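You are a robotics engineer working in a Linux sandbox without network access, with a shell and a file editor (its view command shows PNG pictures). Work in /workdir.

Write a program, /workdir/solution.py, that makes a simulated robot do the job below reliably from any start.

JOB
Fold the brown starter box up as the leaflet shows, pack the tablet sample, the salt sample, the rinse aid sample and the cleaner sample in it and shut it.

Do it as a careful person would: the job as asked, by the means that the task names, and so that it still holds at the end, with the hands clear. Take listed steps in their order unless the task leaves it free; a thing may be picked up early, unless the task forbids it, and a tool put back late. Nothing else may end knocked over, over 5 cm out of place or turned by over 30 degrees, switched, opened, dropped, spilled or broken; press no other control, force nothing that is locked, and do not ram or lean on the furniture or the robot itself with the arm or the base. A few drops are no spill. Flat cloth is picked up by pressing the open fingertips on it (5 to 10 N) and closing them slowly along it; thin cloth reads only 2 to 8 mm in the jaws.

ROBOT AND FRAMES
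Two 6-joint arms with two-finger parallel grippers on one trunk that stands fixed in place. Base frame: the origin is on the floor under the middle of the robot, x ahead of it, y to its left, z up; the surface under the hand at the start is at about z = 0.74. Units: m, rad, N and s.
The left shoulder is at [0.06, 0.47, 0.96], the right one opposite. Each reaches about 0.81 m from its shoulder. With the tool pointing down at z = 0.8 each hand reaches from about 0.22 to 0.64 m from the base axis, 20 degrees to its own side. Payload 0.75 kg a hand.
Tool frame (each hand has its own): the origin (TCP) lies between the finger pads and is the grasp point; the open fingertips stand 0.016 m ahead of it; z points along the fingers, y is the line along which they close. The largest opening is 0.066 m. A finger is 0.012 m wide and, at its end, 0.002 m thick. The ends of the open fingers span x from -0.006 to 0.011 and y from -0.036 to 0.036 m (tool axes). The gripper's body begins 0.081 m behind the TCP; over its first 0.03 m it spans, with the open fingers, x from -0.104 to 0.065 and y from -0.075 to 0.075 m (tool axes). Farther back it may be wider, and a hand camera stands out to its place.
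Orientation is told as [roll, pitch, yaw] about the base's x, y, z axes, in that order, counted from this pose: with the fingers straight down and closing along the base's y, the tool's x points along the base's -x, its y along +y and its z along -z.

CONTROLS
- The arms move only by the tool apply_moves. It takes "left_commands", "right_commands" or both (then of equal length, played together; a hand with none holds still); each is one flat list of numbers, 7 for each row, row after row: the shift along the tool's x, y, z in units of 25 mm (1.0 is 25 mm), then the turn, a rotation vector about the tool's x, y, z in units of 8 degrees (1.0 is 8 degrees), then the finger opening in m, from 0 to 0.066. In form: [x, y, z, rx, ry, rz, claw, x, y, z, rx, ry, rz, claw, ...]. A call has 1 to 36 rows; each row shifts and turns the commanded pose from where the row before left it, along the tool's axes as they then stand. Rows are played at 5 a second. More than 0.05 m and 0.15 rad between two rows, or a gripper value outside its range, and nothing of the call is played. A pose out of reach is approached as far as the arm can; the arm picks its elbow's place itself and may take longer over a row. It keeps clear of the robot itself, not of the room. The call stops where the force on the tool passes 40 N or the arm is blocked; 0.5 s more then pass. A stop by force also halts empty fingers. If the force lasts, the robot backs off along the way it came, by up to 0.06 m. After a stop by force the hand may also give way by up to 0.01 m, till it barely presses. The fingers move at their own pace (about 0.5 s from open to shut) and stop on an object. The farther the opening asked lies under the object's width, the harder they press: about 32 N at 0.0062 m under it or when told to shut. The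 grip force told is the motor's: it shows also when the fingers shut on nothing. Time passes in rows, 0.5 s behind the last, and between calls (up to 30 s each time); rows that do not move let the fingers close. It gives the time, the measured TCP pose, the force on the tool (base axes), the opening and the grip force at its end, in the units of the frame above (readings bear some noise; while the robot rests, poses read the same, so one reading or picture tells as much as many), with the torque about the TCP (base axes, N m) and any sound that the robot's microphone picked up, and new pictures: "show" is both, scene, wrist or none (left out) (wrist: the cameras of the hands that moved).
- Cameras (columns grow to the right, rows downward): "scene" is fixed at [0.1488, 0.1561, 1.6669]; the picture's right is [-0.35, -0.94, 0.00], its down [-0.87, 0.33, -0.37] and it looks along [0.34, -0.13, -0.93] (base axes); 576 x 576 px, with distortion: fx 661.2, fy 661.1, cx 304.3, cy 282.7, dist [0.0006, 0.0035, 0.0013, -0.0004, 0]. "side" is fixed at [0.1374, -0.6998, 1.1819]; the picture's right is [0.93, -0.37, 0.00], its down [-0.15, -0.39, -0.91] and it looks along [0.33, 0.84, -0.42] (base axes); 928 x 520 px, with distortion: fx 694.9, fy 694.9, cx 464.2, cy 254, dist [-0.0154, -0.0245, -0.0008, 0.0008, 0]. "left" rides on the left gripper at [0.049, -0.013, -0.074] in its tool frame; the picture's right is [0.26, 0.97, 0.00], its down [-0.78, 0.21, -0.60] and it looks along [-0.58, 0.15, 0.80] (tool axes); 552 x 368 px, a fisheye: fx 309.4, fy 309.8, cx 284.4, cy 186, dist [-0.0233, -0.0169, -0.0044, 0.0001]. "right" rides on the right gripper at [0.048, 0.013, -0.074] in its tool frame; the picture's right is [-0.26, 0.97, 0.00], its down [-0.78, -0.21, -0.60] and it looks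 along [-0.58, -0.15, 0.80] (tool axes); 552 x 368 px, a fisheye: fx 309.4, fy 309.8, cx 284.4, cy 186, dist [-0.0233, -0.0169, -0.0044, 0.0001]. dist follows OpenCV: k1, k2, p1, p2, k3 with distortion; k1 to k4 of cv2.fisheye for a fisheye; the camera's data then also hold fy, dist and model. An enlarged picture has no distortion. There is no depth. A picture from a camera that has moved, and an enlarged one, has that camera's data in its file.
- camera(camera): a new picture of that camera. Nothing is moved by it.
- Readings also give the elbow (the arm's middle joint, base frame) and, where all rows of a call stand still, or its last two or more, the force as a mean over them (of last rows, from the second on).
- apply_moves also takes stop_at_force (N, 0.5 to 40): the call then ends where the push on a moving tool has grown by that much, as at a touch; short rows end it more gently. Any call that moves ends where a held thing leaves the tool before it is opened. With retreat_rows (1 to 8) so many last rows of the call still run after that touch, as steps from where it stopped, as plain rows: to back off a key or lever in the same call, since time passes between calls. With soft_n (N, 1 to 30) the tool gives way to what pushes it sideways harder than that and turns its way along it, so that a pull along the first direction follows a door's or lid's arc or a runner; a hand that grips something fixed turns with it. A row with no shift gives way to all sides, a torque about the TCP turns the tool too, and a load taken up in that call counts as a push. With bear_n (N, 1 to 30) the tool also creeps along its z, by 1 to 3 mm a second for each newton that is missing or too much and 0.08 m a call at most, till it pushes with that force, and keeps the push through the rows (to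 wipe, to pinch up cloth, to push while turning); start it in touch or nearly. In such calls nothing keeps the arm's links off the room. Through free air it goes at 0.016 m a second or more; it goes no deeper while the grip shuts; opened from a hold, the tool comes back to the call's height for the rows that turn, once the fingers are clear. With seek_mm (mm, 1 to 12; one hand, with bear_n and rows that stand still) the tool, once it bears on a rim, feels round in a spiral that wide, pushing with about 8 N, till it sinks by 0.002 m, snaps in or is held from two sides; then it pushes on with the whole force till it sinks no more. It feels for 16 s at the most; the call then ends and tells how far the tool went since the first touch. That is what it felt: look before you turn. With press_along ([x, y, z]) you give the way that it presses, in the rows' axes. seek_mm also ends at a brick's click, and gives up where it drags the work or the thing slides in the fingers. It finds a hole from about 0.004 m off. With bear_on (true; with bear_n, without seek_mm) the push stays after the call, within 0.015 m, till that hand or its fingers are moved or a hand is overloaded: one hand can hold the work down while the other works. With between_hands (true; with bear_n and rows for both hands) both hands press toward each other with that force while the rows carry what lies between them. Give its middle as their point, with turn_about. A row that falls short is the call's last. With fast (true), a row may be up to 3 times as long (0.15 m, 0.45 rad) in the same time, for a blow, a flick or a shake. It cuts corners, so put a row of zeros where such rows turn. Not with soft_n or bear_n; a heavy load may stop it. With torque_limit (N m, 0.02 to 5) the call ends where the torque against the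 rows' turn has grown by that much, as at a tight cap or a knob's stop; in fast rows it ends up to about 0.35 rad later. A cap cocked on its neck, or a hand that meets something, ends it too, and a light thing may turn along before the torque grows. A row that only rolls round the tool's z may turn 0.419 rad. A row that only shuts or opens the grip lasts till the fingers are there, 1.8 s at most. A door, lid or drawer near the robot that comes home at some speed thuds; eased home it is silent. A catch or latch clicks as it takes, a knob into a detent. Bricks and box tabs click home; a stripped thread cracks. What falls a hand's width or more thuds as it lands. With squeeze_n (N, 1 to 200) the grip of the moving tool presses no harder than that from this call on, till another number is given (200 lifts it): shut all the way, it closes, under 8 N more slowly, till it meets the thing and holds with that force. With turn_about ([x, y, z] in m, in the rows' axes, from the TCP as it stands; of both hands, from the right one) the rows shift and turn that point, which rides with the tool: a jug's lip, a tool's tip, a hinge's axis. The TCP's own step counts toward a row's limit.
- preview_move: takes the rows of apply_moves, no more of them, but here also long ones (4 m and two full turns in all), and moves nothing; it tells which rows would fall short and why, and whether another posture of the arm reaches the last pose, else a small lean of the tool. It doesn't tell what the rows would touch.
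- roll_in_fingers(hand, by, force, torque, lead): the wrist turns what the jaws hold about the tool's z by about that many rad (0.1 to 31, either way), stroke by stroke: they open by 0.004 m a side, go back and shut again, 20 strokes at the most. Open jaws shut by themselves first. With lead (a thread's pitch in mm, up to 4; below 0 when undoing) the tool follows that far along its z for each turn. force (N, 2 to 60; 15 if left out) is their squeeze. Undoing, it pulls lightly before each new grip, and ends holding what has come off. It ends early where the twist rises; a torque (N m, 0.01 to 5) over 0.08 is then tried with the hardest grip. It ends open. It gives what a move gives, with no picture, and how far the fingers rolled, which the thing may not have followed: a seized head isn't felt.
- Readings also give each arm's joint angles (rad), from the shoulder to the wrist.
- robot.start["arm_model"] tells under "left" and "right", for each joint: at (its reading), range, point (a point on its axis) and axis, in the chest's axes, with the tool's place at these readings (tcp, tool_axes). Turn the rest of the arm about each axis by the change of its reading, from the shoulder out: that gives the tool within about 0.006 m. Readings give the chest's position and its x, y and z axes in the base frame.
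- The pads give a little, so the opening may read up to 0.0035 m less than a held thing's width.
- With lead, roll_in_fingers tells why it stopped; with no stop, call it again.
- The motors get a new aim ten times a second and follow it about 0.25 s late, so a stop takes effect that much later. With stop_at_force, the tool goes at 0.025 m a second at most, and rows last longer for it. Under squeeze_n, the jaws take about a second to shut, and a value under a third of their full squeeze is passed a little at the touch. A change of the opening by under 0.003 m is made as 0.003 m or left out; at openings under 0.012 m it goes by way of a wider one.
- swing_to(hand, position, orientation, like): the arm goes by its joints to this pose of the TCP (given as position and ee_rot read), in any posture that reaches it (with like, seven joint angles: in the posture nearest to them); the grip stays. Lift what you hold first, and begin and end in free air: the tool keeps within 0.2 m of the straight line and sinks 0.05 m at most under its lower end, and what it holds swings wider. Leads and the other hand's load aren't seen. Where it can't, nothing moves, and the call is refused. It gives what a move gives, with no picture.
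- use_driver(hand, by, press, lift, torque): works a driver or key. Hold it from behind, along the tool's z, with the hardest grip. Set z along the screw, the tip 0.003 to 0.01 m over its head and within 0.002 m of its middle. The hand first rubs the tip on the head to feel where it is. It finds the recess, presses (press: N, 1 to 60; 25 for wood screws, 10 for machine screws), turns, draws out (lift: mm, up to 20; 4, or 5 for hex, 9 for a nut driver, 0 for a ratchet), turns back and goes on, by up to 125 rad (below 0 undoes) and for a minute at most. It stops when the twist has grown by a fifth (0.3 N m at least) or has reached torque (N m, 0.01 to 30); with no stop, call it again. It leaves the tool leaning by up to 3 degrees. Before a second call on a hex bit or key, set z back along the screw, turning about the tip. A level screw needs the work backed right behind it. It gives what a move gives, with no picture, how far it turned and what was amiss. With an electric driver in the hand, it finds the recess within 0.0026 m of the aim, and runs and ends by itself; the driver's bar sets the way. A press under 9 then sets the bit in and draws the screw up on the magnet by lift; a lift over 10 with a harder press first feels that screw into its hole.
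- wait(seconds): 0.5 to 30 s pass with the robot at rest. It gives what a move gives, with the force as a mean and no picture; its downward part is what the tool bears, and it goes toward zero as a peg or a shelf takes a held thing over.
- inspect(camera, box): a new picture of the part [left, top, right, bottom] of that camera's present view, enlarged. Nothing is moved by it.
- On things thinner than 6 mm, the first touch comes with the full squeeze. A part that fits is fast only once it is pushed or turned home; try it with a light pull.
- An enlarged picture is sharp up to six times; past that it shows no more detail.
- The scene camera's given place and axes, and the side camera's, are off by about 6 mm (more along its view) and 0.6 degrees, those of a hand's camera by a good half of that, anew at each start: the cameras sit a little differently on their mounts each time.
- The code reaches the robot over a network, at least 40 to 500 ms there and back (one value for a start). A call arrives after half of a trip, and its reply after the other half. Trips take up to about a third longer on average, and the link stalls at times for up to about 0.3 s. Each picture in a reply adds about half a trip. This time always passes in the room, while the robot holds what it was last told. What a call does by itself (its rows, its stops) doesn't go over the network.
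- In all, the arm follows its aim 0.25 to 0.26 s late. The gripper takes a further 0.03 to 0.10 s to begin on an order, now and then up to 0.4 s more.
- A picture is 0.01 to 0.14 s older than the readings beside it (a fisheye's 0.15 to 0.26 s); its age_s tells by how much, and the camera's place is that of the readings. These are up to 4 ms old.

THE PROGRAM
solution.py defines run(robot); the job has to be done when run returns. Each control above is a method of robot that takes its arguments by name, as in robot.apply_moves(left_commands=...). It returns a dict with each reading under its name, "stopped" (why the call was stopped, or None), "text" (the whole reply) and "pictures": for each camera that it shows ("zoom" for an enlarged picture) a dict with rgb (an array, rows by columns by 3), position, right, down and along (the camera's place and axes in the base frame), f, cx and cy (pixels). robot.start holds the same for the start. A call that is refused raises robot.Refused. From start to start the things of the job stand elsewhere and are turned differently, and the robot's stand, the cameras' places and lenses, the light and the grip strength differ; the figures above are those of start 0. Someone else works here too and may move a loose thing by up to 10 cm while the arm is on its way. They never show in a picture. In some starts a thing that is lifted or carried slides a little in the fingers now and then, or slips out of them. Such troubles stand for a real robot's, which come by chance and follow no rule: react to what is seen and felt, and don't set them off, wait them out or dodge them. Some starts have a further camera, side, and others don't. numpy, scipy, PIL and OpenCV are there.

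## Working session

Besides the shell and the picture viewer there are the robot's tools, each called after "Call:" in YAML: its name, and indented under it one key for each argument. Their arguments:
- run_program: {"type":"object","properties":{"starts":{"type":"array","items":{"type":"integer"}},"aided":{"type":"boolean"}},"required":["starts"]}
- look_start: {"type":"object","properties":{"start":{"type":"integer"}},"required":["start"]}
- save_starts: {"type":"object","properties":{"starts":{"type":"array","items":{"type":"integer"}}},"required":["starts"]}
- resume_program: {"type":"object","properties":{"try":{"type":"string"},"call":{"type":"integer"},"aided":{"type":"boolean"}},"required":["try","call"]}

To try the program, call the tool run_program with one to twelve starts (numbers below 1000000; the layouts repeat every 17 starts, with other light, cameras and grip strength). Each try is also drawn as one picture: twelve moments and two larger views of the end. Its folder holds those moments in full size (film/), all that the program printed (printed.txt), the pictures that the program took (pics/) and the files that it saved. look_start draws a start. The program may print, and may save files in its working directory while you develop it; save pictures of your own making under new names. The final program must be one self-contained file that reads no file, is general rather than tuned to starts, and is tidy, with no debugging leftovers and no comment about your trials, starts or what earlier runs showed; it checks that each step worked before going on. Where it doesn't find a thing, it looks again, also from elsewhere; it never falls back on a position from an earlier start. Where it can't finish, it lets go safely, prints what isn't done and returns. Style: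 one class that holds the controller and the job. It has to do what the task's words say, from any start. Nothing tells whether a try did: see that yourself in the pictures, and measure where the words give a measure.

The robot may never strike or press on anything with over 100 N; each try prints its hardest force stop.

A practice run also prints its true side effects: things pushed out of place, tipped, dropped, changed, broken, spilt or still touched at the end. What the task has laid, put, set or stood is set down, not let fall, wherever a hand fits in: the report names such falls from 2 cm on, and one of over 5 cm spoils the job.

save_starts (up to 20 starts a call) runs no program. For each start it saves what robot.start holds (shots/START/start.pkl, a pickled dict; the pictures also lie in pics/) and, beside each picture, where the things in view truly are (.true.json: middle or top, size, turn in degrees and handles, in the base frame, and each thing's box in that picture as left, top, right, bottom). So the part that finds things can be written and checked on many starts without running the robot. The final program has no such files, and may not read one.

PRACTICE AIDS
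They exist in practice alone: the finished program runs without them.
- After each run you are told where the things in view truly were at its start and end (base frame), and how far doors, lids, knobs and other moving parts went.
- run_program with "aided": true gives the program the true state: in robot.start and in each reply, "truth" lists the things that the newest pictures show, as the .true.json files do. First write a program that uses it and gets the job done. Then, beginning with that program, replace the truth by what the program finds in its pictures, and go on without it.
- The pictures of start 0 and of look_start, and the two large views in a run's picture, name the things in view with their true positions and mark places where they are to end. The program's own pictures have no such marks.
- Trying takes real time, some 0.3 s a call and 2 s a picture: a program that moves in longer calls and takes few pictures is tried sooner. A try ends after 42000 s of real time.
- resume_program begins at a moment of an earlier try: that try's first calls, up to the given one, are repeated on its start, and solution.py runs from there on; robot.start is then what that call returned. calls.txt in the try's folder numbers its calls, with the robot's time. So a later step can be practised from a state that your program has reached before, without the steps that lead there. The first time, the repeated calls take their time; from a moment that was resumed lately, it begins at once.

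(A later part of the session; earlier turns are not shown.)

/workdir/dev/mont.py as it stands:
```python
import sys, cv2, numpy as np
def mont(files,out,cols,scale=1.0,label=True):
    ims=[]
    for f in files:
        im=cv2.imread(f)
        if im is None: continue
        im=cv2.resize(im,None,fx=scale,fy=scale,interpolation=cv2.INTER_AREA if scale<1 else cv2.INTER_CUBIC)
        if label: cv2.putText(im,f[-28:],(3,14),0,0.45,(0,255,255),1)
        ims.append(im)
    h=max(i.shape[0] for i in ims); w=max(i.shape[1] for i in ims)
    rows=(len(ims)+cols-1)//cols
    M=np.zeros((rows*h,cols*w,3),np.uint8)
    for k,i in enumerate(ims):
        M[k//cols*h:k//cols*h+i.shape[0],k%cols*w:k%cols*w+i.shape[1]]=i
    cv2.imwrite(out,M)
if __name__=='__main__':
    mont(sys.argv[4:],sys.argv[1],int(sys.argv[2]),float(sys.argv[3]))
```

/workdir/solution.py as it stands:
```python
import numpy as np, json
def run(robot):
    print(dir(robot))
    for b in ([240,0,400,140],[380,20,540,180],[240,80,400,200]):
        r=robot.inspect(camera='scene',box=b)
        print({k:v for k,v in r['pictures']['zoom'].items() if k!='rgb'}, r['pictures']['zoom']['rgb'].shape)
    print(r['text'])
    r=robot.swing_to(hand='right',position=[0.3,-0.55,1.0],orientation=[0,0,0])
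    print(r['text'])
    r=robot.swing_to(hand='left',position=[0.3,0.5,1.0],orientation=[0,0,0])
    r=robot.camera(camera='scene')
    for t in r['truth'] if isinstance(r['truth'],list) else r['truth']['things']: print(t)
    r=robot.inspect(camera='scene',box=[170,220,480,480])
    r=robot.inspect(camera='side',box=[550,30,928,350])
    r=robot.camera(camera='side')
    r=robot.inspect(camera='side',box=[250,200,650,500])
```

View /workdir/view/a.png

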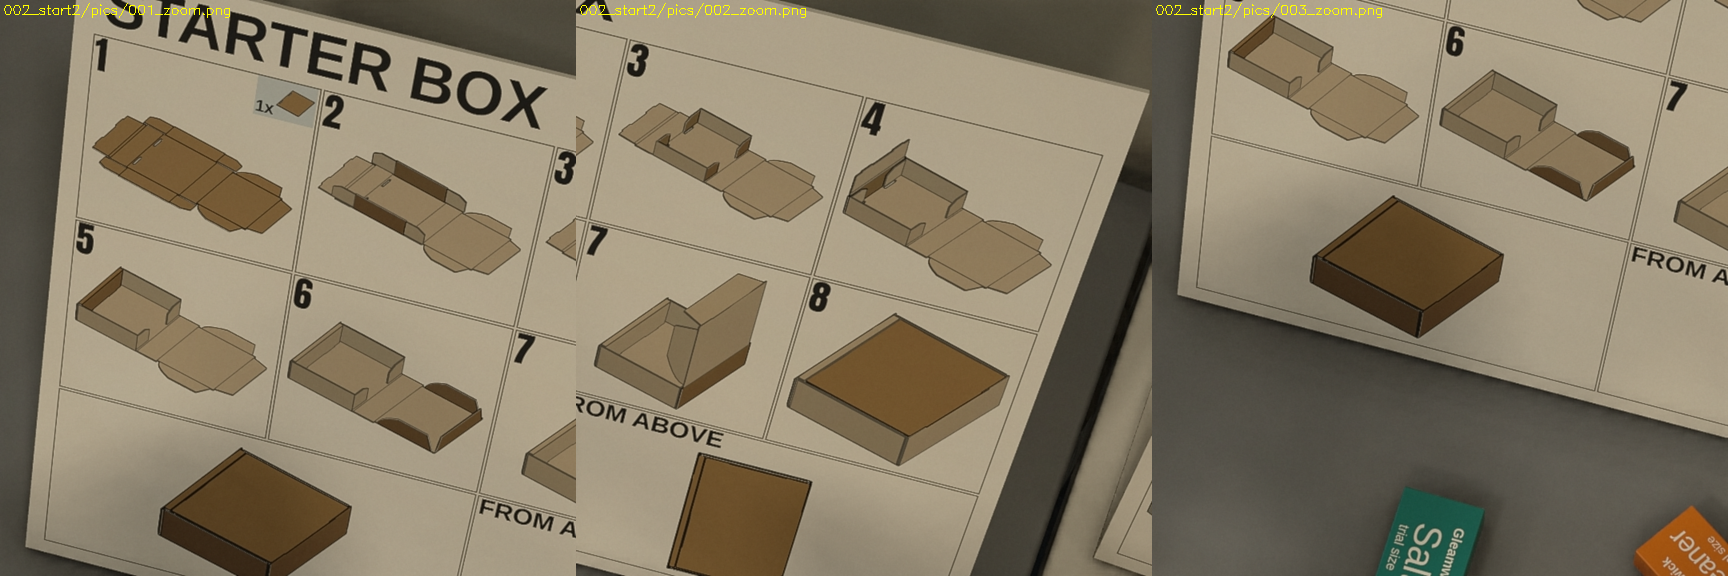

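View /workdir/view/b.png

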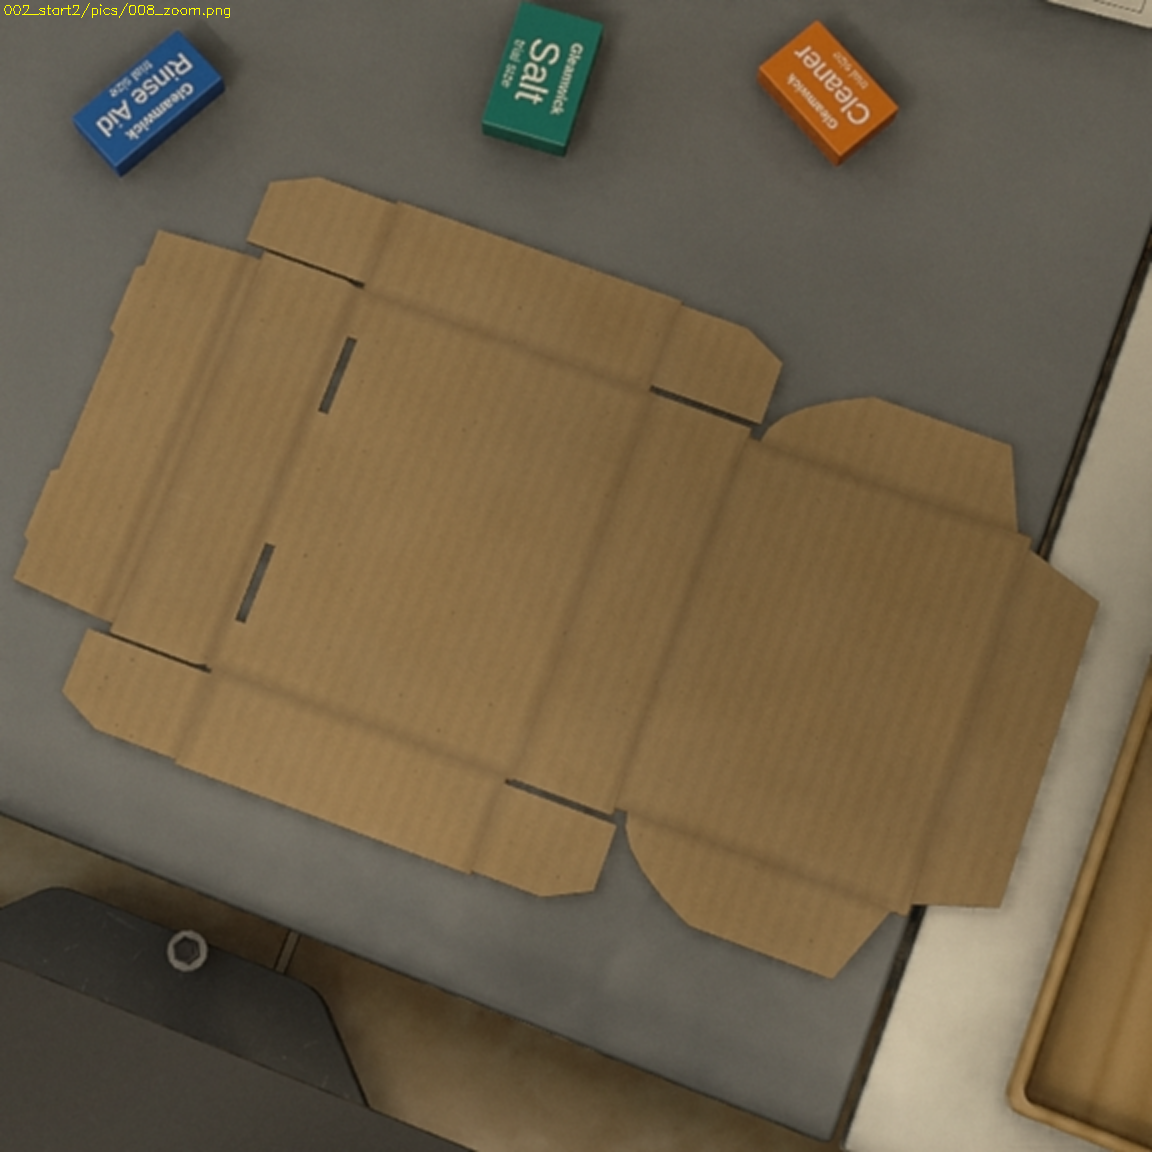

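View /workdir/view/c.png

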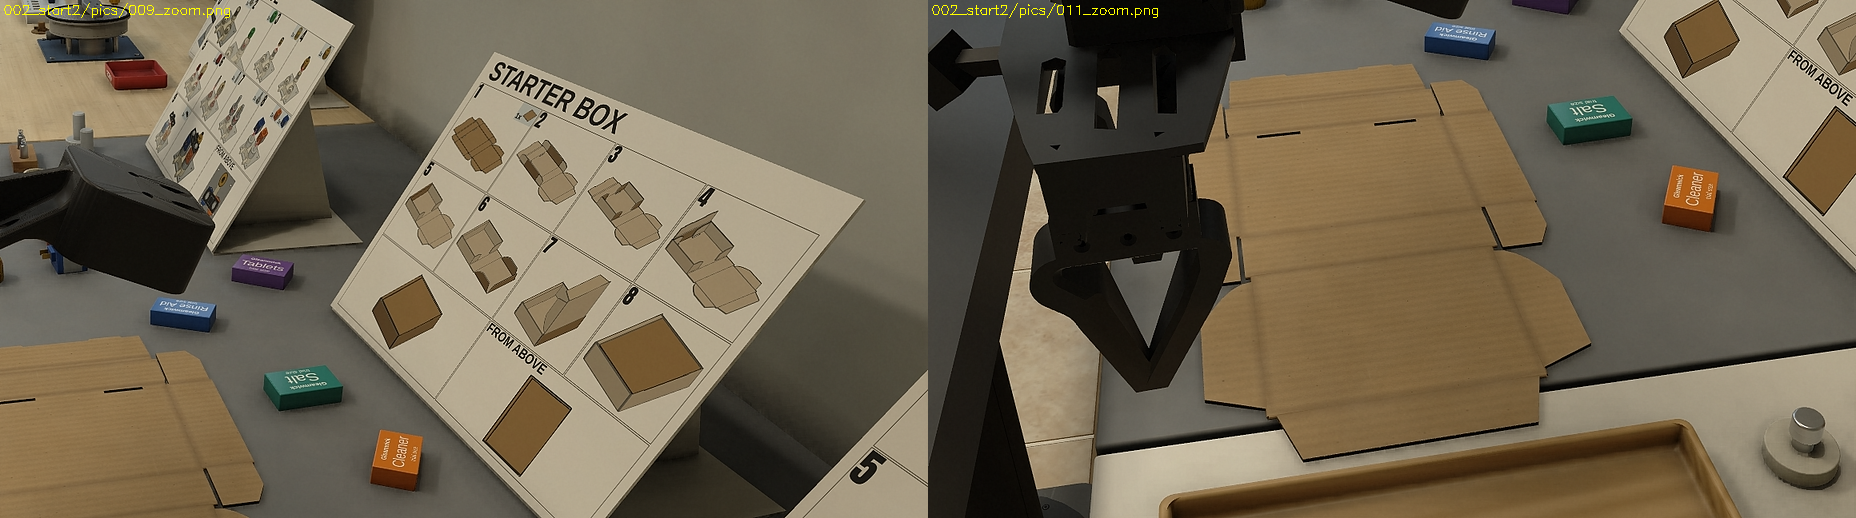

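```bash
cd /workdir; python3 - <<'E'
import json,glob,numpy as np,collections
acc=collections.defaultdict(list)
for f in glob.glob('shots/*/pics/*.true.json'):
    t=json.load(open(f))['things']
    b=[x for x in t if x['name']=='brown starter box']
    if not b: continue
    b=b[0]; c=np.array(b['centre'])
    ax=[x for x in t if x['name'].endswith(('inner wall','front wall','wall top'))]
    a=np.radians(b['yaw'])
    R=np.array([[np.cos(a),np.sin(a),0],[-np.sin(a),np.cos(a),0],[0,0,1]])
    for x in t:
        if x['name'].startswith('brown starter box '):
            n=x['name'][18:]
            for k in ('centre','pivot','top'):
                if k in x: acc[n,k].append(R@(np.array(x[k])-c)*1000)
            if 'handles' in x: acc[n,'h'].append(R@(np.array(x['handles'][0])-c)*1000)
            if 'axis' in x: acc[n,'axis'].append(R@np.array(x['axis']))
            if 'shut_open' in x: acc[n,'so'].append(np.array(x['shut_open']))
for k in sorted(acc): print(k,len(acc[k]),np.mean(acc[k],0).round(1))
E
python3 - <<'E'
import json,glob,numpy as np,pickle
for s in range(17):
    d=pickle.load(open(f'/workdir/shots/{s}/start.pkl','rb'))
    p=d['pictures']
    print(s,p['scene']['position'],p['scene']['along'],p['scene']['f'],p['scene']['rgb'].shape,'|',p['side']['position'],p['side']['f'],p['left']['f'],p['left']['rgb'].shape, d['arm_model']['left']['point'][1],d['arm_model']['right']['point'][1])
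    o={}
    for f in glob.glob(f'/workdir/shots/{s}/pics/*.true.json'):
        for x in json.load(open(f))['things']:
            if 'starter' not in x['name'] and 'sample' not in x['name']: o[x['name']]=x.get('centre',x.get('top'))
    print('     ',{k:v[:2] for k,v in o.items() if k in('brass hose adapter','blue coil','bamboo tray')}, [k for k in o if k not in ('brass hose adapter','blue coil','bamboo tray')][:0])
E
```

```text
('back wall', 'axis') 52 [1. 0. 0.]
('back wall', 'centre') 52 [ 0.1 94.3  0. ]
('back wall', 'pivot') 52 [-0.  71.4  0. ]
('back wall', 'so') 52 [90.  0.]
('front wall', 'axis') 48 [-1. -0.  0.]
('front wall', 'centre') 48 [  0.4 -94.3   0. ]
('front wall', 'pivot') 48 [  0.2 -71.7   0. ]
('front wall', 'so') 48 [90.  0.]
('inner wall', 'axis') 48 [-1. -0.  0.]
('inner wall', 'centre') 48 [   0.3 -145.6    0. ]
('inner wall', 'h') 48 [   0.4 -159.8    0. ]
('inner wall', 'pivot') 48 [   0.4 -123.5    0. ]
('inner wall', 'so') 48 [90.  0.]
('inside', 'top') 68 [0.1 1.5 2. ]
('left back ear', 'axis') 28 [1. 0. 0.]
('left back ear', 'centre') 28 [-113.9   93.5    0. ]
('left back ear', 'h') 28 [-105.1  112.6    0. ]
('left back ear', 'pivot') 28 [-114.8   68.     0. ]
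('left back ear', 'so') 28 [90.  0.]
('left front ear', 'axis') 16 [-1. -0.  0.]
('left front ear', 'centre') 16 [-113.7  -97.2    0. ]
('left front ear', 'h') 16 [-104.6 -119.3    0. ]
('left front ear', 'pivot') 16 [-114.6  -68.6    0. ]
('left front ear', 'so') 16 [90.  0.]
('left lid wing', 'axis') 44 [-0.  1.  0.]
('left lid wing', 'centre') 44 [-104.1  185.9    0. ]
('left lid wing', 'h') 44 [-116.2  196.1    0. ]
('left lid wing', 'pivot') 44 [-87.1 183.3   0. ]
('left lid wing', 'so') 44 [90.  0.]
('left side', 'axis') 16 [0. 1. 0.]
('left side', 'centre') 16 [-114.     0.3    0. ]
('left side', 'pivot') 16 [-91.6   0.1   0. ]
('left side', 'so') 16 [90.  0.]
('lid', 'axis') 60 [1. 0. 0.]
('lid', 'centre') 60 [-1.000e-01  1.833e+02  0.000e+00]
('lid', 'pivot') 60 [ -0.2 116.5   0. ]
('lid', 'so') 60 [90.  0.]
('lid flap', 'axis') 52 [1. 0. 0.]
('lid flap', 'centre') 52 [ -0.3 267.7   0. ]
('lid flap', 'h') 52 [-1.000e-01  2.784e+02  0.000e+00]
('lid flap', 'pivot') 52 [-1.000e-01  2.494e+02  0.000e+00]
('lid flap', 'so') 52 [90.  0.]
('right back ear', 'axis') 32 [1. 0. 0.]
('right back ear', 'centre') 32 [114.2  93.4   0. ]
('right back ear', 'h') 32 [109.9 112.4   0. ]
('right back ear', 'pivot') 32 [115.1  67.9   0. ]
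('right back ear', 'so') 32 [90.  0.]
('right front ear', 'axis') 60 [-1. -0.  0.]
('right front ear', 'centre') 60 [114.2 -96.7   0. ]
('right front ear', 'h') 60 [ 110. -119.    0.]
('right front ear', 'pivot') 60 [114.9 -68.    0. ]
('right front ear', 'so') 60 [90.  0.]
('right lid wing', 'axis') 36 [ 0. -1.  0.]
('right lid wing', 'centre') 36 [104.4 185.8   0. ]
('right lid wing', 'h') 36 [116.1 196.    0. ]
('right lid wing', 'pivot') 36 [ 87.2 183.1   0. ]
('right lid wing', 'so') 36 [90.  0.]
('right side', 'axis') 40 [ 0. -1.  0.]
('right side', 'centre') 40 [1.141e+02 1.000e-01 0.000e+00]
('right side', 'pivot') 40 [91.6  0.1  0. ]
('right side', 'so') 40 [90.  0.]
('wall top', 'axis') 48 [-1. -0.  0.]
('wall top', 'centre') 48 [   0.3 -120.4    0. ]
('wall top', 'pivot') 48 [   0.4 -116.7    0. ]
('wall top', 'so') 48 [90.  0.]
0 [0.1488 0.1561 1.6669] [ 0.3417 -0.1285 -0.931 ] 661.2 (576, 576, 3) | [ 0.1374 -0.6998  1.1819] 694.9 309.4 (368, 552, 3) [0.06, 0.47, 0.0] [0.06, -0.47, 0.0]
      {'brass hose adapter': [0.358, 0.312], 'blue coil': [0.446, 0.329]} []
1 [ 0.3172 -0.0826  1.6863] [ 0.2055  0.2201 -0.9536] 589.3 (576, 576, 3) | [0.1077 1.0692 1.3073] 707.2 309.4 (368, 552, 3) [0.06, 0.47, 0.0] [0.06, -0.47, 0.0]
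      {} []
2 [ 0.1988 -0.2623  2.0537] [ 0.2333  0.0902 -0.9682] 808.8 (576, 576, 3) | [ 0.3276 -0.8572  1.2455] 636.4 309.4 (368, 552, 3) [0.06, 0.47, 0.0] [0.06, -0.47, 0.0]
      {'brass hose adapter': [0.358, 0.212], 'blue coil': [0.446, 0.229]} []
3 [ 0.2158 -0.3019  2.0464] [ 0.239   0.1715 -0.9558] 808.8 (576, 576, 3) | [ 0.3836 -0.8376  1.2434] 707.2 309.4 (368, 552, 3) [0.06, 0.47, 0.0] [0.06, -0.47, 0.0]
      {'brass hose adapter': [0.358, 0.212]} []
4 [0.2815 0.1012 1.7604] [ 0.207  -0.1124 -0.9719] 670.7 (576, 576, 3) | [ 0.3837 -0.8898  1.0381] 707.2 309.4 (368, 552, 3) [0.06, 0.47, 0.0] [0.06, -0.47, 0.0]
      {'brass hose adapter': [0.358, 0.312], 'blue coil': [0.446, 0.329]} []
5 [ 0.0406 -0.0224  2.0301] [ 0.3464 -0.0552 -0.9365] 808.8 (576, 576, 3) | [ 0.2882 -0.8373  1.2336] 707.2 309.4 (368, 552, 3) [0.06, 0.47, 0.0] [0.06, -0.47, 0.0]
      {} []
6 [0.261  0.0758 1.6879] [ 0.1975 -0.0382 -0.9796] 607.0 (576, 576, 3) | [ 0.1676 -0.6712  1.1542] 656.9 309.4 (368, 552, 3) [0.06, 0.47, 0.0] [0.06, -0.47, 0.0]
      {'brass hose adapter': [0.358, 0.312]} []
7 [0.2292 0.048  1.7279] [ 0.2468 -0.0898 -0.9649] 628.9 (576, 576, 3) | [0.2806 0.7477 1.0889] 707.2 309.4 (368, 552, 3) [0.06, 0.47, 0.0] [0.06, -0.47, 0.0]
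      {} []
8 [ 0.1518 -0.004   1.6815] [ 0.3219  0.01   -0.9467] 594.2 (576, 576, 3) | [ 0.2164 -0.7767  1.1839] 707.2 309.4 (368, 552, 3) [0.06, 0.47, 0.0] [0.06, -0.47, 0.0]
      {} []
9 [0.3642 0.0389 1.7551] [ 0.1445  0.0238 -0.9892] 616.9 (576, 576, 3) | [0.2353 0.8153 1.2614] 602.6 309.4 (368, 552, 3) [0.06, 0.47, 0.0] [0.06, -0.47, 0.0]
      {'brass hose adapter': [0.408, 0.362], 'blue coil': [0.496, 0.379]} []
10 [ 0.2333 -0.1653  1.8767] [ 0.2672  0.0983 -0.9586] 729.2 (576, 576, 3) | [0.2585 0.7331 1.1027] 707.2 309.4 (368, 552, 3) [0.06, 0.47, 0.0] [0.06, -0.47, 0.0]
      {'brass hose adapter': [0.408, 0.312], 'blue coil': [0.496, 0.329]} []
11 [ 0.1176 -0.0866  1.7084] [ 0.3427 -0.0588 -0.9376] 657.6 (576, 576, 3) | [0.0724 0.9577 1.2533] 707.2 309.4 (368, 552, 3) [0.06, 0.47, 0.0] [0.06, -0.47, 0.0]
      {'brass hose adapter': [0.358, 0.212], 'blue coil': [0.446, 0.229]} []
12 [0.2477 0.0153 1.6812] [ 0.2392  0.0245 -0.9707] 663.2 (576, 576, 3) | [ 0.4177 -0.7364  1.0361] 697.8 309.4 (368, 552, 3) [0.06, 0.47, 0.0] [0.06, -0.47, 0.0]
      {'brass hose adapter': [0.358, 0.362]} []
13 [ 0.1867 -0.1819  1.6853] [ 0.3068  0.0887 -0.9476] 679.4 (576, 576, 3) | [0.11   0.6245 1.2402] 698.5 309.4 (368, 552, 3) [0.06, 0.47, 0.0] [0.06, -0.47, 0.0]
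      {'brass hose adapter': [0.358, 0.212]} []
14 [ 0.191  -0.2415  2.0239] [ 0.2603  0.2298 -0.9378] 808.8 (576, 576, 3) | [0.1097 0.7525 1.1765] 707.2 309.4 (368, 552, 3) [0.06, 0.47, 0.0] [0.06, -0.47, 0.0]
      {'brass hose adapter': [0.408, 0.362], 'blue coil': [0.496, 0.379]} []
15 [0.5443 0.0713 2.0785] [-0.0474 -0.0218 -0.9986] 808.8 (576, 576, 3) | [0.4339 0.7928 1.186 ] 707.2 309.4 (368, 552, 3) [0.06, 0.47, 0.0] [0.06, -0.47, 0.0]
      {'brass hose adapter': [0.358, 0.412]} []
16 [0.3479 0.085  1.7141] [ 0.1554 -0.0352 -0.9872] 574.5 (576, 576, 3) | [0.1135 0.7359 1.0923] 665.7 309.4 (368, 552, 3) [0.06, 0.47, 0.0] [0.06, -0.47, 0.0]
      {} []
```

```bash
cd /workdir; cat > dev/rect.py <<'E'
import json,cv2,numpy as np
def load(p):
    c=json.load(open(p+'.json')); c={k:(np.array(v) if isinstance(v,list) else v) for k,v in c.items()}
    c['rgb']=cv2.imread(p+'.png')[:,:,::-1].copy(); return c
def proj(c,P):
    d=P-c['position']; x=d@c['right'];y=d@c['down'];z=d@c['along']
    return np.stack([c['cx']+c['f']*x/z,c['cy']+c['f']*y/z],-1)
if __name__=='__main__':
    c=load('runs/002_start2/pics/008_zoom')
    a=np.radians(-178.9); R=np.array([[np.cos(a),-np.sin(a),0],[np.sin(a),np.cos(a),0],[0,0,1]])
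    S=4
    ys=np.arange(-185,300,1/S); xs=np.arange(-150,150,1/S)
    X,Y=np.meshgrid(xs,ys,indexing='ij')
    P=np.stack([X,Y,0*X+1.5],-1)/1000@R.T+[0.418,-0.1245,0.7415]
    uv=proj(c,P).astype(np.float32)
    im=cv2.remap(c['rgb'][:,:,::-1],uv[...,0],uv[...,1],cv2.INTER_CUBIC)
    im=cv2.convertScaleAbs(im,alpha=1.5)
    cv2.imwrite('view/rect_clean.png',im)
    for y in range(-180,300,20):
        u=int((y+185)*S); cv2.line(im,(u,0),(u,12),(255,255,255),1); cv2.putText(im,str(y),(u-12,25),0,0.45,(255,255,255))
    for x in range(-140,150,20):
        u=int((x+150)*S); cv2.line(im,(0,u),(12,u),(255,255,255),1); cv2.putText(im,str(x),(14,u+4),0,0.45,(255,255,255))
    cv2.imwrite('view/a.png',im)
    hsv=cv2.cvtColor(cv2.imread('view/rect_clean.png'),cv2.COLOR_BGR2HSV)
    m=((hsv[...,1]>75)&(hsv[...,0]>10)&(hsv[...,0]<25)&(hsv[...,2]>110)).astype(np.uint8)
    cs,h=cv2.findContours(m,cv2.RETR_CCOMP,cv2.CHAIN_APPROX_NONE)
    for k in sorted(cs,key=cv2.contourArea)[::-1][:6]:
        p=cv2.approxPolyDP(k,2.5,True)[:,0]
        print([(round(v/S-150,1),round(u/S-185,1)) for u,v in p.tolist()])
E
python3 dev/rect.py
```

```text
[(-84.5, -143.8), (-69.8, -144.0), (-64.0, -147.0), (-37.5, -147.2), (-32.5, -144.5), (-29.5, -144.0), (30.0, -144.5), (35.5, -147.8), (63.8, -147.8), (67.8, -145.0), (82.5, -145.0), (84.8, -144.0), (85.8, -142.2), (88.8, -98.0), (90.8, -96.5), (92.5, -96.8), (93.0, -57.8), (91.5, -51.2), (93.0, -48.5), (94.0, -49.8), (93.8, -94.8), (93.0, -98.0), (93.5, -102.8), (94.8, -105.2), (102.2, -106.0), (123.2, -105.5), (125.2, -103.5), (134.0, -86.8), (134.5, -49.5), (136.2, -47.2), (136.8, -42.0), (137.2, 86.0), (135.0, 93.5), (135.5, 121.0), (126.2, 140.5), (124.5, 141.8), (96.5, 142.0), (94.2, 140.0), (94.5, 108.8), (93.5, 96.5), (94.5, 95.2), (93.2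, 95.2), (92.2, 111.0), (93.0, 137.8), (89.2, 140.2), (90.0, 143.2), (97.0, 145.5), (103.2, 150.0), (109.8, 157.0), (117.2, 168.0), (125.0, 183.2), (125.8, 190.2), (125.5, 248.8), (116.0, 253.8), (91.0, 263.8), (89.5, 271.0), (84.0, 271.5), (81.8, 276.5), (82.5, 277.8), (80.8, 280.0), (74.5, 299.8), (-72.5, 299.8), (-77.2, 284.8), (-79.5, 282.0), (-78.5, 280.5), (-80.0, 278.0), (-80.0, 276.0), (-82.2, 272.5), (-84.8, 273.0), (-87.5, 271.2), (-87.5, 265.2), (-92.0, 264.2), (-118.5, 253.8), (-123.8, 250.5), (-123.8, 186.0), (-116.5, 170.5), (-108.2, 158.0), (-101.5, 150.5), (-94.0, 146.0), (-87.5, 144.8), (-86.8, 141.5), (-87.5, 140.0), (-90.8, 139.2), (-91.2, 138.0), (-91.2, 93.8), (-92.5, 90.8), (-94.2, 91.2), (-94.0, 142.0), (-94.8, 143.0), (-115.8, 143.0), (-119.5, 143.8), (-124.2, 143.0), (-126.0, 141.2), (-134.8, 122.0), (-134.5, 93.8), (-136.8, 88.0), (-137.0, -41.0), (-135.0, -48.2), (-135.0, -82.5), (-130.2, -94.2), (-125.5, -103.0), (-123.8, -104.2), (-96.2, -104.5), (-94.0, -102.8), (-93.8, -96.0), (-91.0, -95.5), (-89.2, -97.0), (-87.8, -130.8), (-86.5, -141.2)]
[(-68.5, -42.8), (-67.8, -41.0), (-52.0, -42.0), (-33.2, -41.5), (-32.5, -44.8), (-44.5, -45.0), (-45.2, -44.2), (-47.0, -45.0), (-47.2, -44.2), (-50.2, -44.2), (-51.5, -45.0), (-67.5, -45.0)]
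[(32.2, -45.0), (33.0, -44.0), (32.5, -42.5), (34.8, -42.0), (68.0, -42.5), (67.5, -45.8), (64.2, -45.0), (40.0, -45.0), (35.8, -45.8)]
[(-94.0, -94.0), (-94.5, -47.8), (-92.8, -46.8), (-91.8, -50.0), (-93.5, -59.8), (-93.2, -90.8)]
[(93.5, 90.0), (94.0, 92.2), (94.5, 90.5)]
[(-100.5, 278.5), (-97.0, 278.5)]
```

View /workdir/view/a.png

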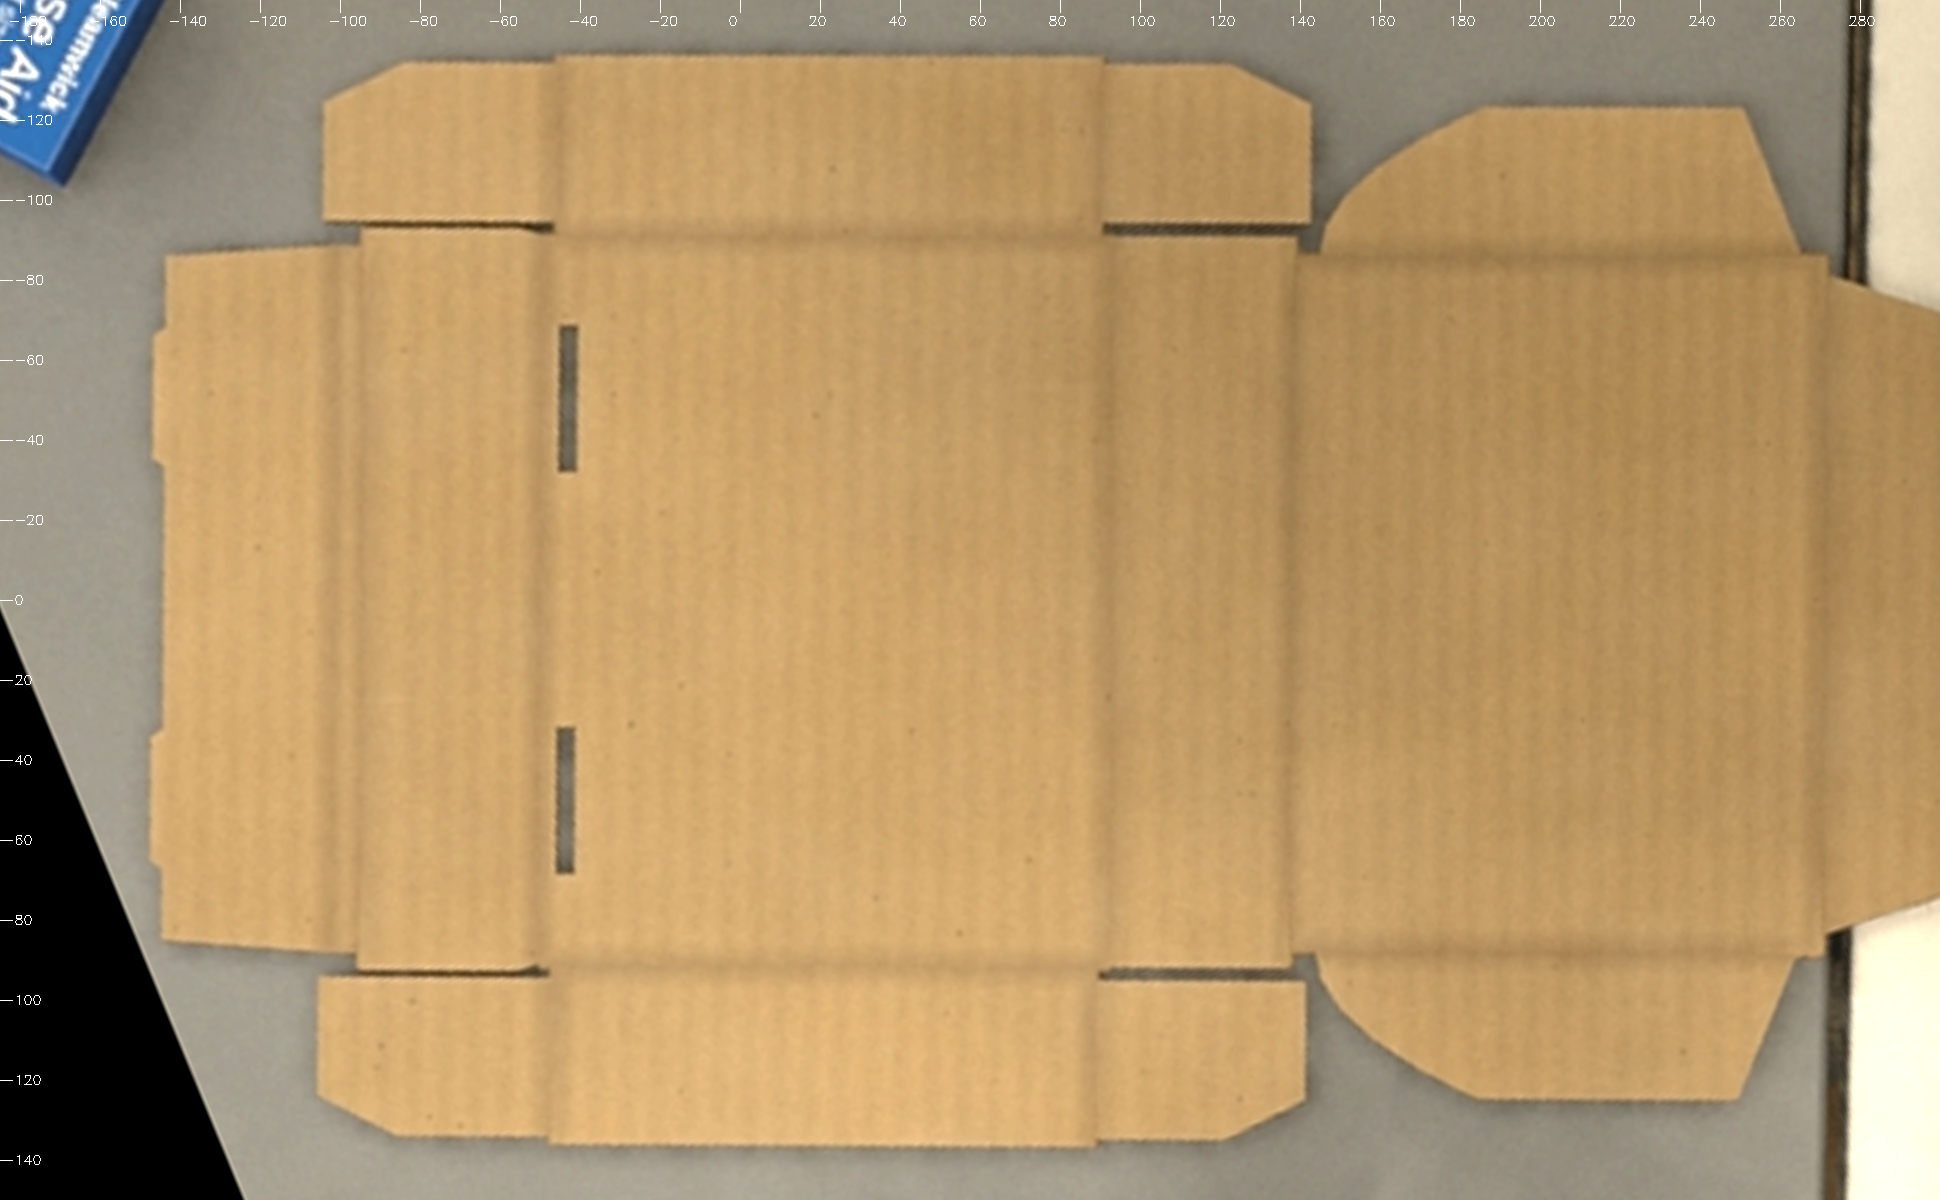

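```bash
cd /workdir; python3 -c "import mujoco; print(mujoco.__version__)"; python3 -m pip list 2>/dev/null | head -40; python3 -c "
import importlib.metadata as m
print(sorted((d.name,d.version) for d in m.distributions()))"
```

```text
3.10.0
[('PyOpenGL', '3.1.10'), ('absl-py', '2.2.2'), ('etils', '1.12.0'), ('fsspec', '2024.12.0'), ('glfw', '2.10.0'), ('importlib_resources', '6.4.4'), ('mujoco', '3.10.0'), ('numpy', '2.3.5'), ('opencv-python-headless', '4.12.0.88'), ('pillow', '12.3.0'), ('scipy', '1.16.1'), ('typing_extensions', '4.15.0'), ('zipp', '3.21.0')]
```

```bash
cd /workdir; cat > dev/lib0.py <<'E'
import numpy as np, cv2, json, pickle
from scipy.spatial.transform import Rotation as Rot
R0=np.diag([-1.,1,-1])
def rpy2R(r): return Rot.from_euler('xyz',r).as_matrix()@R0
def R2rpy(R): return Rot.from_matrix(R@R0).as_euler('xyz')
def rv(v): return Rot.from_rotvec(v).as_matrix()
def lg(R): return Rot.from_matrix(R).as_rotvec()
np.set_printoptions(precision=4,suppress=True,linewidth=200)
class Dev:
    def __init__(s,robot):
        s.r=robot; s.last=robot.start
        s.cmd={h:s.meas(h) for h in('left','right')}
        s.w={h:s.last[h+'_width'] for h in s.cmd}
    def meas(s,h): return np.array(s.last[h+'_position']),rpy2R(s.last[h+'_ee_rot'])
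    def rows(s,h,p,R,w,n):
        p0,Ra=s.cmd[h]; d=lg(Ra.T@R)/n; out=[]
        for i in range(n):
            out+=list(Ra.T@(p-p0)/n/0.025)+list(np.degrees(d)/8)+[w]; Ra=Ra@rv(d)
        return [float(x) for x in out]
    def go(s,h,p,R=None,w=None,step=0.02,**k):
        p=np.array(p,float); p0,Ra=s.cmd[h]
        if R is None: R=Ra
        if w is None: w=min(s.w[h],0.066)
        n=int(max(1,np.ceil(np.linalg.norm(p-p0)/step),np.ceil(np.linalg.norm(lg(Ra.T@R))/0.12)))
        s.last=s.r.apply_moves(**{h+'_commands':s.rows(h,p,R,w,n)},**k)
        s.cmd[h]=(p,R); s.w[h]=w; s.rep(h); return s.last
    def swing(s,h,p,R):
        s.last=s.r.swing_to(hand=h,position=list(map(float,p)),orientation=list(map(float,R2rpy(R))))
        s.cmd[h]=(np.array(p,float),R); s.rep(h)
    def rep(s,h):
        p,R=s.meas(h); pc,Rc=s.cmd[h]
        print('t%.1f'%s.last['time'],h,'cmd',pc,'err',((p-pc)*1000).round(1),np.degrees(lg(R@Rc.T)).round(1),'F',s.last[h+'_contact_force'],'w',s.last[h+'_width'],s.last['stopped'] or '')
    def zoom(s,cam,P,size):
        c=s.r.start['pictures'][cam]; d=np.array(P)-c['position']; z=d@c['along']
        u=c['cx']+c['f']*(d@c['right'])/z; v=c['cy']+c['f']*(d@c['down'])/z
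        H,W=c['rgb'].shape[:2]; hh=size/2*c['f']/z; hw=hh*W/H
        u=np.clip(u,hw,W-hw); v=np.clip(v,hh,H-hh)
        return s.r.inspect(camera=cam,box=[int(u-hw),int(v-hh),int(u+hw),int(v+hh)])
E
cat dev/lib0.py > solution.py; cat >> solution.py <<'E'
def run(robot):
    d=Dev(robot)
    d.swing('left',[0.3,0.5,1.0],R0)
    d.go('right',[0.42,-0.3,0.9],R0)
    print(d.last['text'])
    for i in range(3): d.go('right',[0.42,-0.3,0.9],R0)
    for i in range(4): d.go('right',[0.42,-0.3,0.9+0.002*(i+1)],R0)
    for i in range(4): d.go('right',[0.42+0.002*(i+1),-0.3,0.908],R0)
    for i in range(4): d.go('right',[0.428,-0.3+0.002*(i+1),0.908],R0)
    d.go('right',[0.42,-0.3,0.86],R0,show='both')
    d.zoom('side',[0.42,-0.3,0.92],0.2)
    d.go('right',[0.42,-0.3,0.86],rpy2R([0,0,1.4]))
    d.zoom('side',[0.42,-0.3,0.92],0.2)
    d.go('right',[0.42,-0.3,0.86],w=0,show='wrist')
    d.zoom('side',[0.42,-0.3,0.92],0.2)
    d.zoom('side',[0.42,-0.3,0.865],0.07)
    d.go('right',[0.42,-0.3,0.86],R0)
    d.zoom('side',[0.42,-0.3,0.865],0.07)
    d.zoom('side',[0.42,-0.3,1.0],0.4)
E
```

```text
(no output)
```

Call:
run_program:
  starts: [2]

```text
start 2: the program ran to its end; ended at 29 s after 27 calls; force stops 0; side effects: none; picture: runs/003_start2/film.png
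truly, at the start (base frame, m): brown starter box middle [0.418, -0.124, 0.741], turned -179.0 degrees; tablet sample middle [0.667, 0.157, 0.749], turned -34.0 degrees; brown starter box inside top [0.418, -0.126, 0.743], turned -179.0 degrees; salt sample middle [0.63, -0.095, 0.749], turned -176.0 degrees; rinse aid sample middle [0.554, 0.07, 0.749], turned 153.0 degrees; cleaner sample middle [0.67, -0.219, 0.749], turned 61.0 degrees; brown starter box inner wall middle [0.416, 0.021, 0.741], turned to 0.0 degrees (shut 90.0, open 0.0); brown starter box wall top middle [0.416, -0.004, 0.741], turned to -0.0 degrees (shut 90.0, open 0.0); brown starter box right front ear middle [0.302, -0.029, 0.741], turned to -0.0 degrees (shut 90.0, open 0.0); brass hose adapter middle [0.358, 0.212, 0.759], turned -90.0 degrees; brown starter box front wall middle [0.416, -0.03, 0.741], turned to -0.0 degrees (shut 90.0, open 0.0); brown starter box right side middle [0.304, -0.126, 0.741], turned to 0.0 degrees (shut 90.0, open 0.0); brown starter box right back ear middle [0.305, -0.22, 0.741], turned to 0.0 degrees (shut 90.0, open 0.0); blue coil middle [0.446, 0.229, 0.755], turned -83.0 degrees; brown starter box back wall middle [0.419, -0.219, 0.741], turned to -0.0 degrees (shut 90.0, open 0.0); yellow strainer middle [0.348, 0.275, 0.75], turned -90.0 degrees
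truly, at the end (base frame, m): brown starter box middle [0.418, -0.124, 0.741], turned -179.0 degrees; tablet sample middle [0.667, 0.157, 0.749], turned -34.0 degrees; brown starter box inside top [0.418, -0.126, 0.743], turned -179.0 degrees; salt sample middle [0.63, -0.095, 0.749], turned -176.0 degrees; rinse aid sample middle [0.554, 0.07, 0.749], turned 153.0 degrees; cleaner sample middle [0.67, -0.219, 0.749], turned 61.0 degrees; brown starter box lid middle [0.421, -0.308, 0.741], turned to 0.0 degrees (shut 90.0, open 0.0); brown starter box back wall middle [0.419, -0.219, 0.741], turned to -0.0 degrees (shut 90.0, open 0.0); brown starter box lid flap middle [0.422, -0.392, 0.741], turned to 0.0 degrees (shut 90.0, open 0.0); brown starter box right lid wing middle [0.317, -0.312, 0.741], turned to 0.0 degrees (shut 90.0, open 0.0); brown starter box left lid wing middle [0.525, -0.309, 0.741], turned to 0.0 degrees (shut 90.0, open 0.0); brown starter box right back ear middle [0.305, -0.22, 0.741], turned to 0.0 degrees (shut 90.0, open 0.0); brown starter box left back ear middle [0.533, -0.216, 0.741], turned to 0.0 degrees (shut 90.0, open 0.0); brown starter box right side middle [0.304, -0.126, 0.741], turned to 0.0 degrees (shut 90.0, open 0.0); brown starter box left side middle [0.532, -0.123, 0.741], turned to 0.0 degrees (shut 90.0, open 0.0); steel plunger middle [0.433, 0.588, 0.765], turned -90.0 degrees
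truly, parts that move: brown starter box inner wall turns from 90 (shut) to 0 (open) degrees: 0 at the start, 0 to 0 on the way, 0 at the end; brown starter box wall top turns from 90 (shut) to 0 (open) degrees: -0 at the start, -0 to -0 on the way, -0 at the end; brown starter box right front ear turns from 90 (shut) to 0 (open) degrees: -0 at the start, -0 to -0 on the way, -0 at the end; brown starter box front wall turns from 90 (shut) to 0 (open) degrees: -0 at the start, -0 to -0 on the way, -0 at the end; brown starter box right side turns from 90 (shut) to 0 (open) degrees: 0 at the start, 0 to 0 on the way, 0 at the end; brown starter box right back ear turns from 90 (shut) to 0 (open) degrees: 0 at the start, 0 to 0 on the way, 0 at the end; brown starter box back wall turns from 90 (shut) to 0 (open) degrees: -0 at the start, -0 to -0 on the way, -0 at the end; brown starter box lid turns from 90 (shut) to 0 (open) degrees: 0 at the start, 0 to 0 on the way, 0 at the end
_joint angles: [-0.12, -0.351, 0.0, 2.143, 0.0, 1.37, -0.119]
left_elbow: [0.0129, 0.464, 1.262]
right_position: [0.4213, -0.2979, 0.9046]
right_ee_rot: [0.007, -0.002, 0.002]
right_contact_force: [1.1, 0.8, 5.1]
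right_wrist_torque: [-0.19, 0.2, 0.03]
right_width: 0.0661
right_grip_force: 0.0
right_joint angles: [0.442, 0.244, 0.0, 1.784, 0.007, 1.11, 0.436]
right_elbow: [0.1779, -0.4141, 1.237]
right joints allow a turn about the tool's z of: [2.618, -3.491]
chest position: [-0.0, 0.0, 0.96]
chest axes: [[1.0, 0.0, 0.0], [0.0, 1.0, 0.0], [0.0, 0.0, 1.0]]
t6.0 right cmd [ 0.42 -0.3   0.9 ] err [1.2 2.1 4.3] [ 0.4 -0.1  0.1] F [0.6, 0.8, 4.0] w 0.0661 
t6.9 right cmd [ 0.42 -0.3   0.9 ] err [1.1 2.1 4.1] [0.4 0.  0.1] F [1.1, 0.8, 4.5] w 0.0661 
t7.8 right cmd [ 0.42 -0.3   0.9 ] err [1.  1.9 3.9] [0.4 0.  0.1] F [-1.0, 0.6, 3.5] w 0.0661 
t8.6 right cmd [ 0.42  -0.3    0.902] err [1.  1.9 1.7] [0.4 0.  0.1] F [-2.7, -0.7, 0.4] w 0.0661 
t9.5 right cmd [ 0.42  -0.3    0.904] err [ 0.   1.5 -0.2] [0.2 0.3 0.1] F [-3.6, -0.8, 0.0] w 0.0661 
t10.5 right cmd [ 0.42  -0.3    0.906] err [-1.3  1.3 -2.3] [0.2 0.6 0.2] F [1.7, 2.0, -0.8] w 0.0661 
t11.4 right cmd [ 0.42  -0.3    0.908] err [-1.   1.4 -4.3] [0.4 0.6 0.2] F [4.7, 2.6, -2.8] w 0.0661 
t12.2 right cmd [ 0.422 -0.3    0.908] err [-3.   0.9 -4.2] [0.4 0.6 0.2] F [-3.2, -1.4, -3.3] w 0.0661 
t13.1 right cmd [ 0.424 -0.3    0.908] err [-3.   1.2 -2. ] [0.5 0.4 0.2] F [-6.9, -2.5, -3.1] w 0.0661 
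t14.0 right cmd [ 0.426 -0.3    0.908] err [-2.6  1.6  0. ] [0.6 0.1 0.2] F [-10.1, -3.9, -0.5] w 0.0661 
t14.9 right cmd [ 0.428 -0.3    0.908] err [-3.   1.6  0.7] [0.6 0.1 0.2] F [-10.3, -3.7, -0.7] w 0.0661 
t15.8 right cmd [ 0.428 -0.298  0.908] err [-2.1  0.2  1.3] [0.6 0.1 0.2] F [-8.0, -4.8, -0.8] w 0.0661 
t16.6 right cmd [ 0.428 -0.296  0.908] err [-1.8 -0.6  0.6] [0.6 0.1 0.2] F [-10.3, -4.7, -0.9] w 0.0661 
t17.5 right cmd [ 0.428 -0.294  0.908] err [-1.9 -1.4  1.1] [0.6 0.1 0.1] F [-10.0, -5.1, -0.6] w 0.0661 
t18.4 right cmd [ 0.428 -0.292  0.908] err [-2.  -1.1  0.9] [0.6 0.1 0.1] F [-9.2, -4.6, -1.5] w 0.0661 
t19.7 right cmd [ 0.42 -0.3   0.86] err [0.9 3.2 4.6] [ 0.8 -0.3  0.2] F [0.7, 0.7, 4.6] w 0.0661 
t23.3 right cmd [ 0.42 -0.3   0.86] err [0.5 2.8 3. ] [ 0.8 -0.1 -0.1] F [-2.1, -0.6, 2.9] w 0.0661 
t24.8 right cmd [ 0.42 -0.3   0.86] err [0.3 2.7 2.8] [ 0.8 -0.  -0.1] F [-1.6, -0.4, 2.9] w 0.0 
t28.7 right cmd [ 0.42 -0.3   0.86] err [0.6 1.8 2.2] [ 0.5 -0.1  0.2] F [-0.6, -1.2, 1.6] w 0.0
```

```bash
cd /workdir; R=runs/003_start2/pics; ls $R/*.png; python3 dev/mont.py view/a.png 2 1 $R/*zoom.png; python3 dev/mont.py view/b.png 2 1.5 $R/0[12]*right.png
```

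```text
runs/003_start2/pics/000_left.png
runs/003_start2/pics/000_right.png
runs/003_start2/pics/000_scene.png
runs/003_start2/pics/000_side.png
runs/003_start2/pics/021_right.png
runs/003_start2/pics/021_scene.png
runs/003_start2/pics/022_zoom.png
runs/003_start2/pics/024_zoom.png
runs/003_start2/pics/025_right.png
runs/003_start2/pics/027_zoom.png
runs/003_start2/pics/028_zoom.png
runs/003_start2/pics/030_zoom.png
runs/003_start2/pics/031_zoom.png
```

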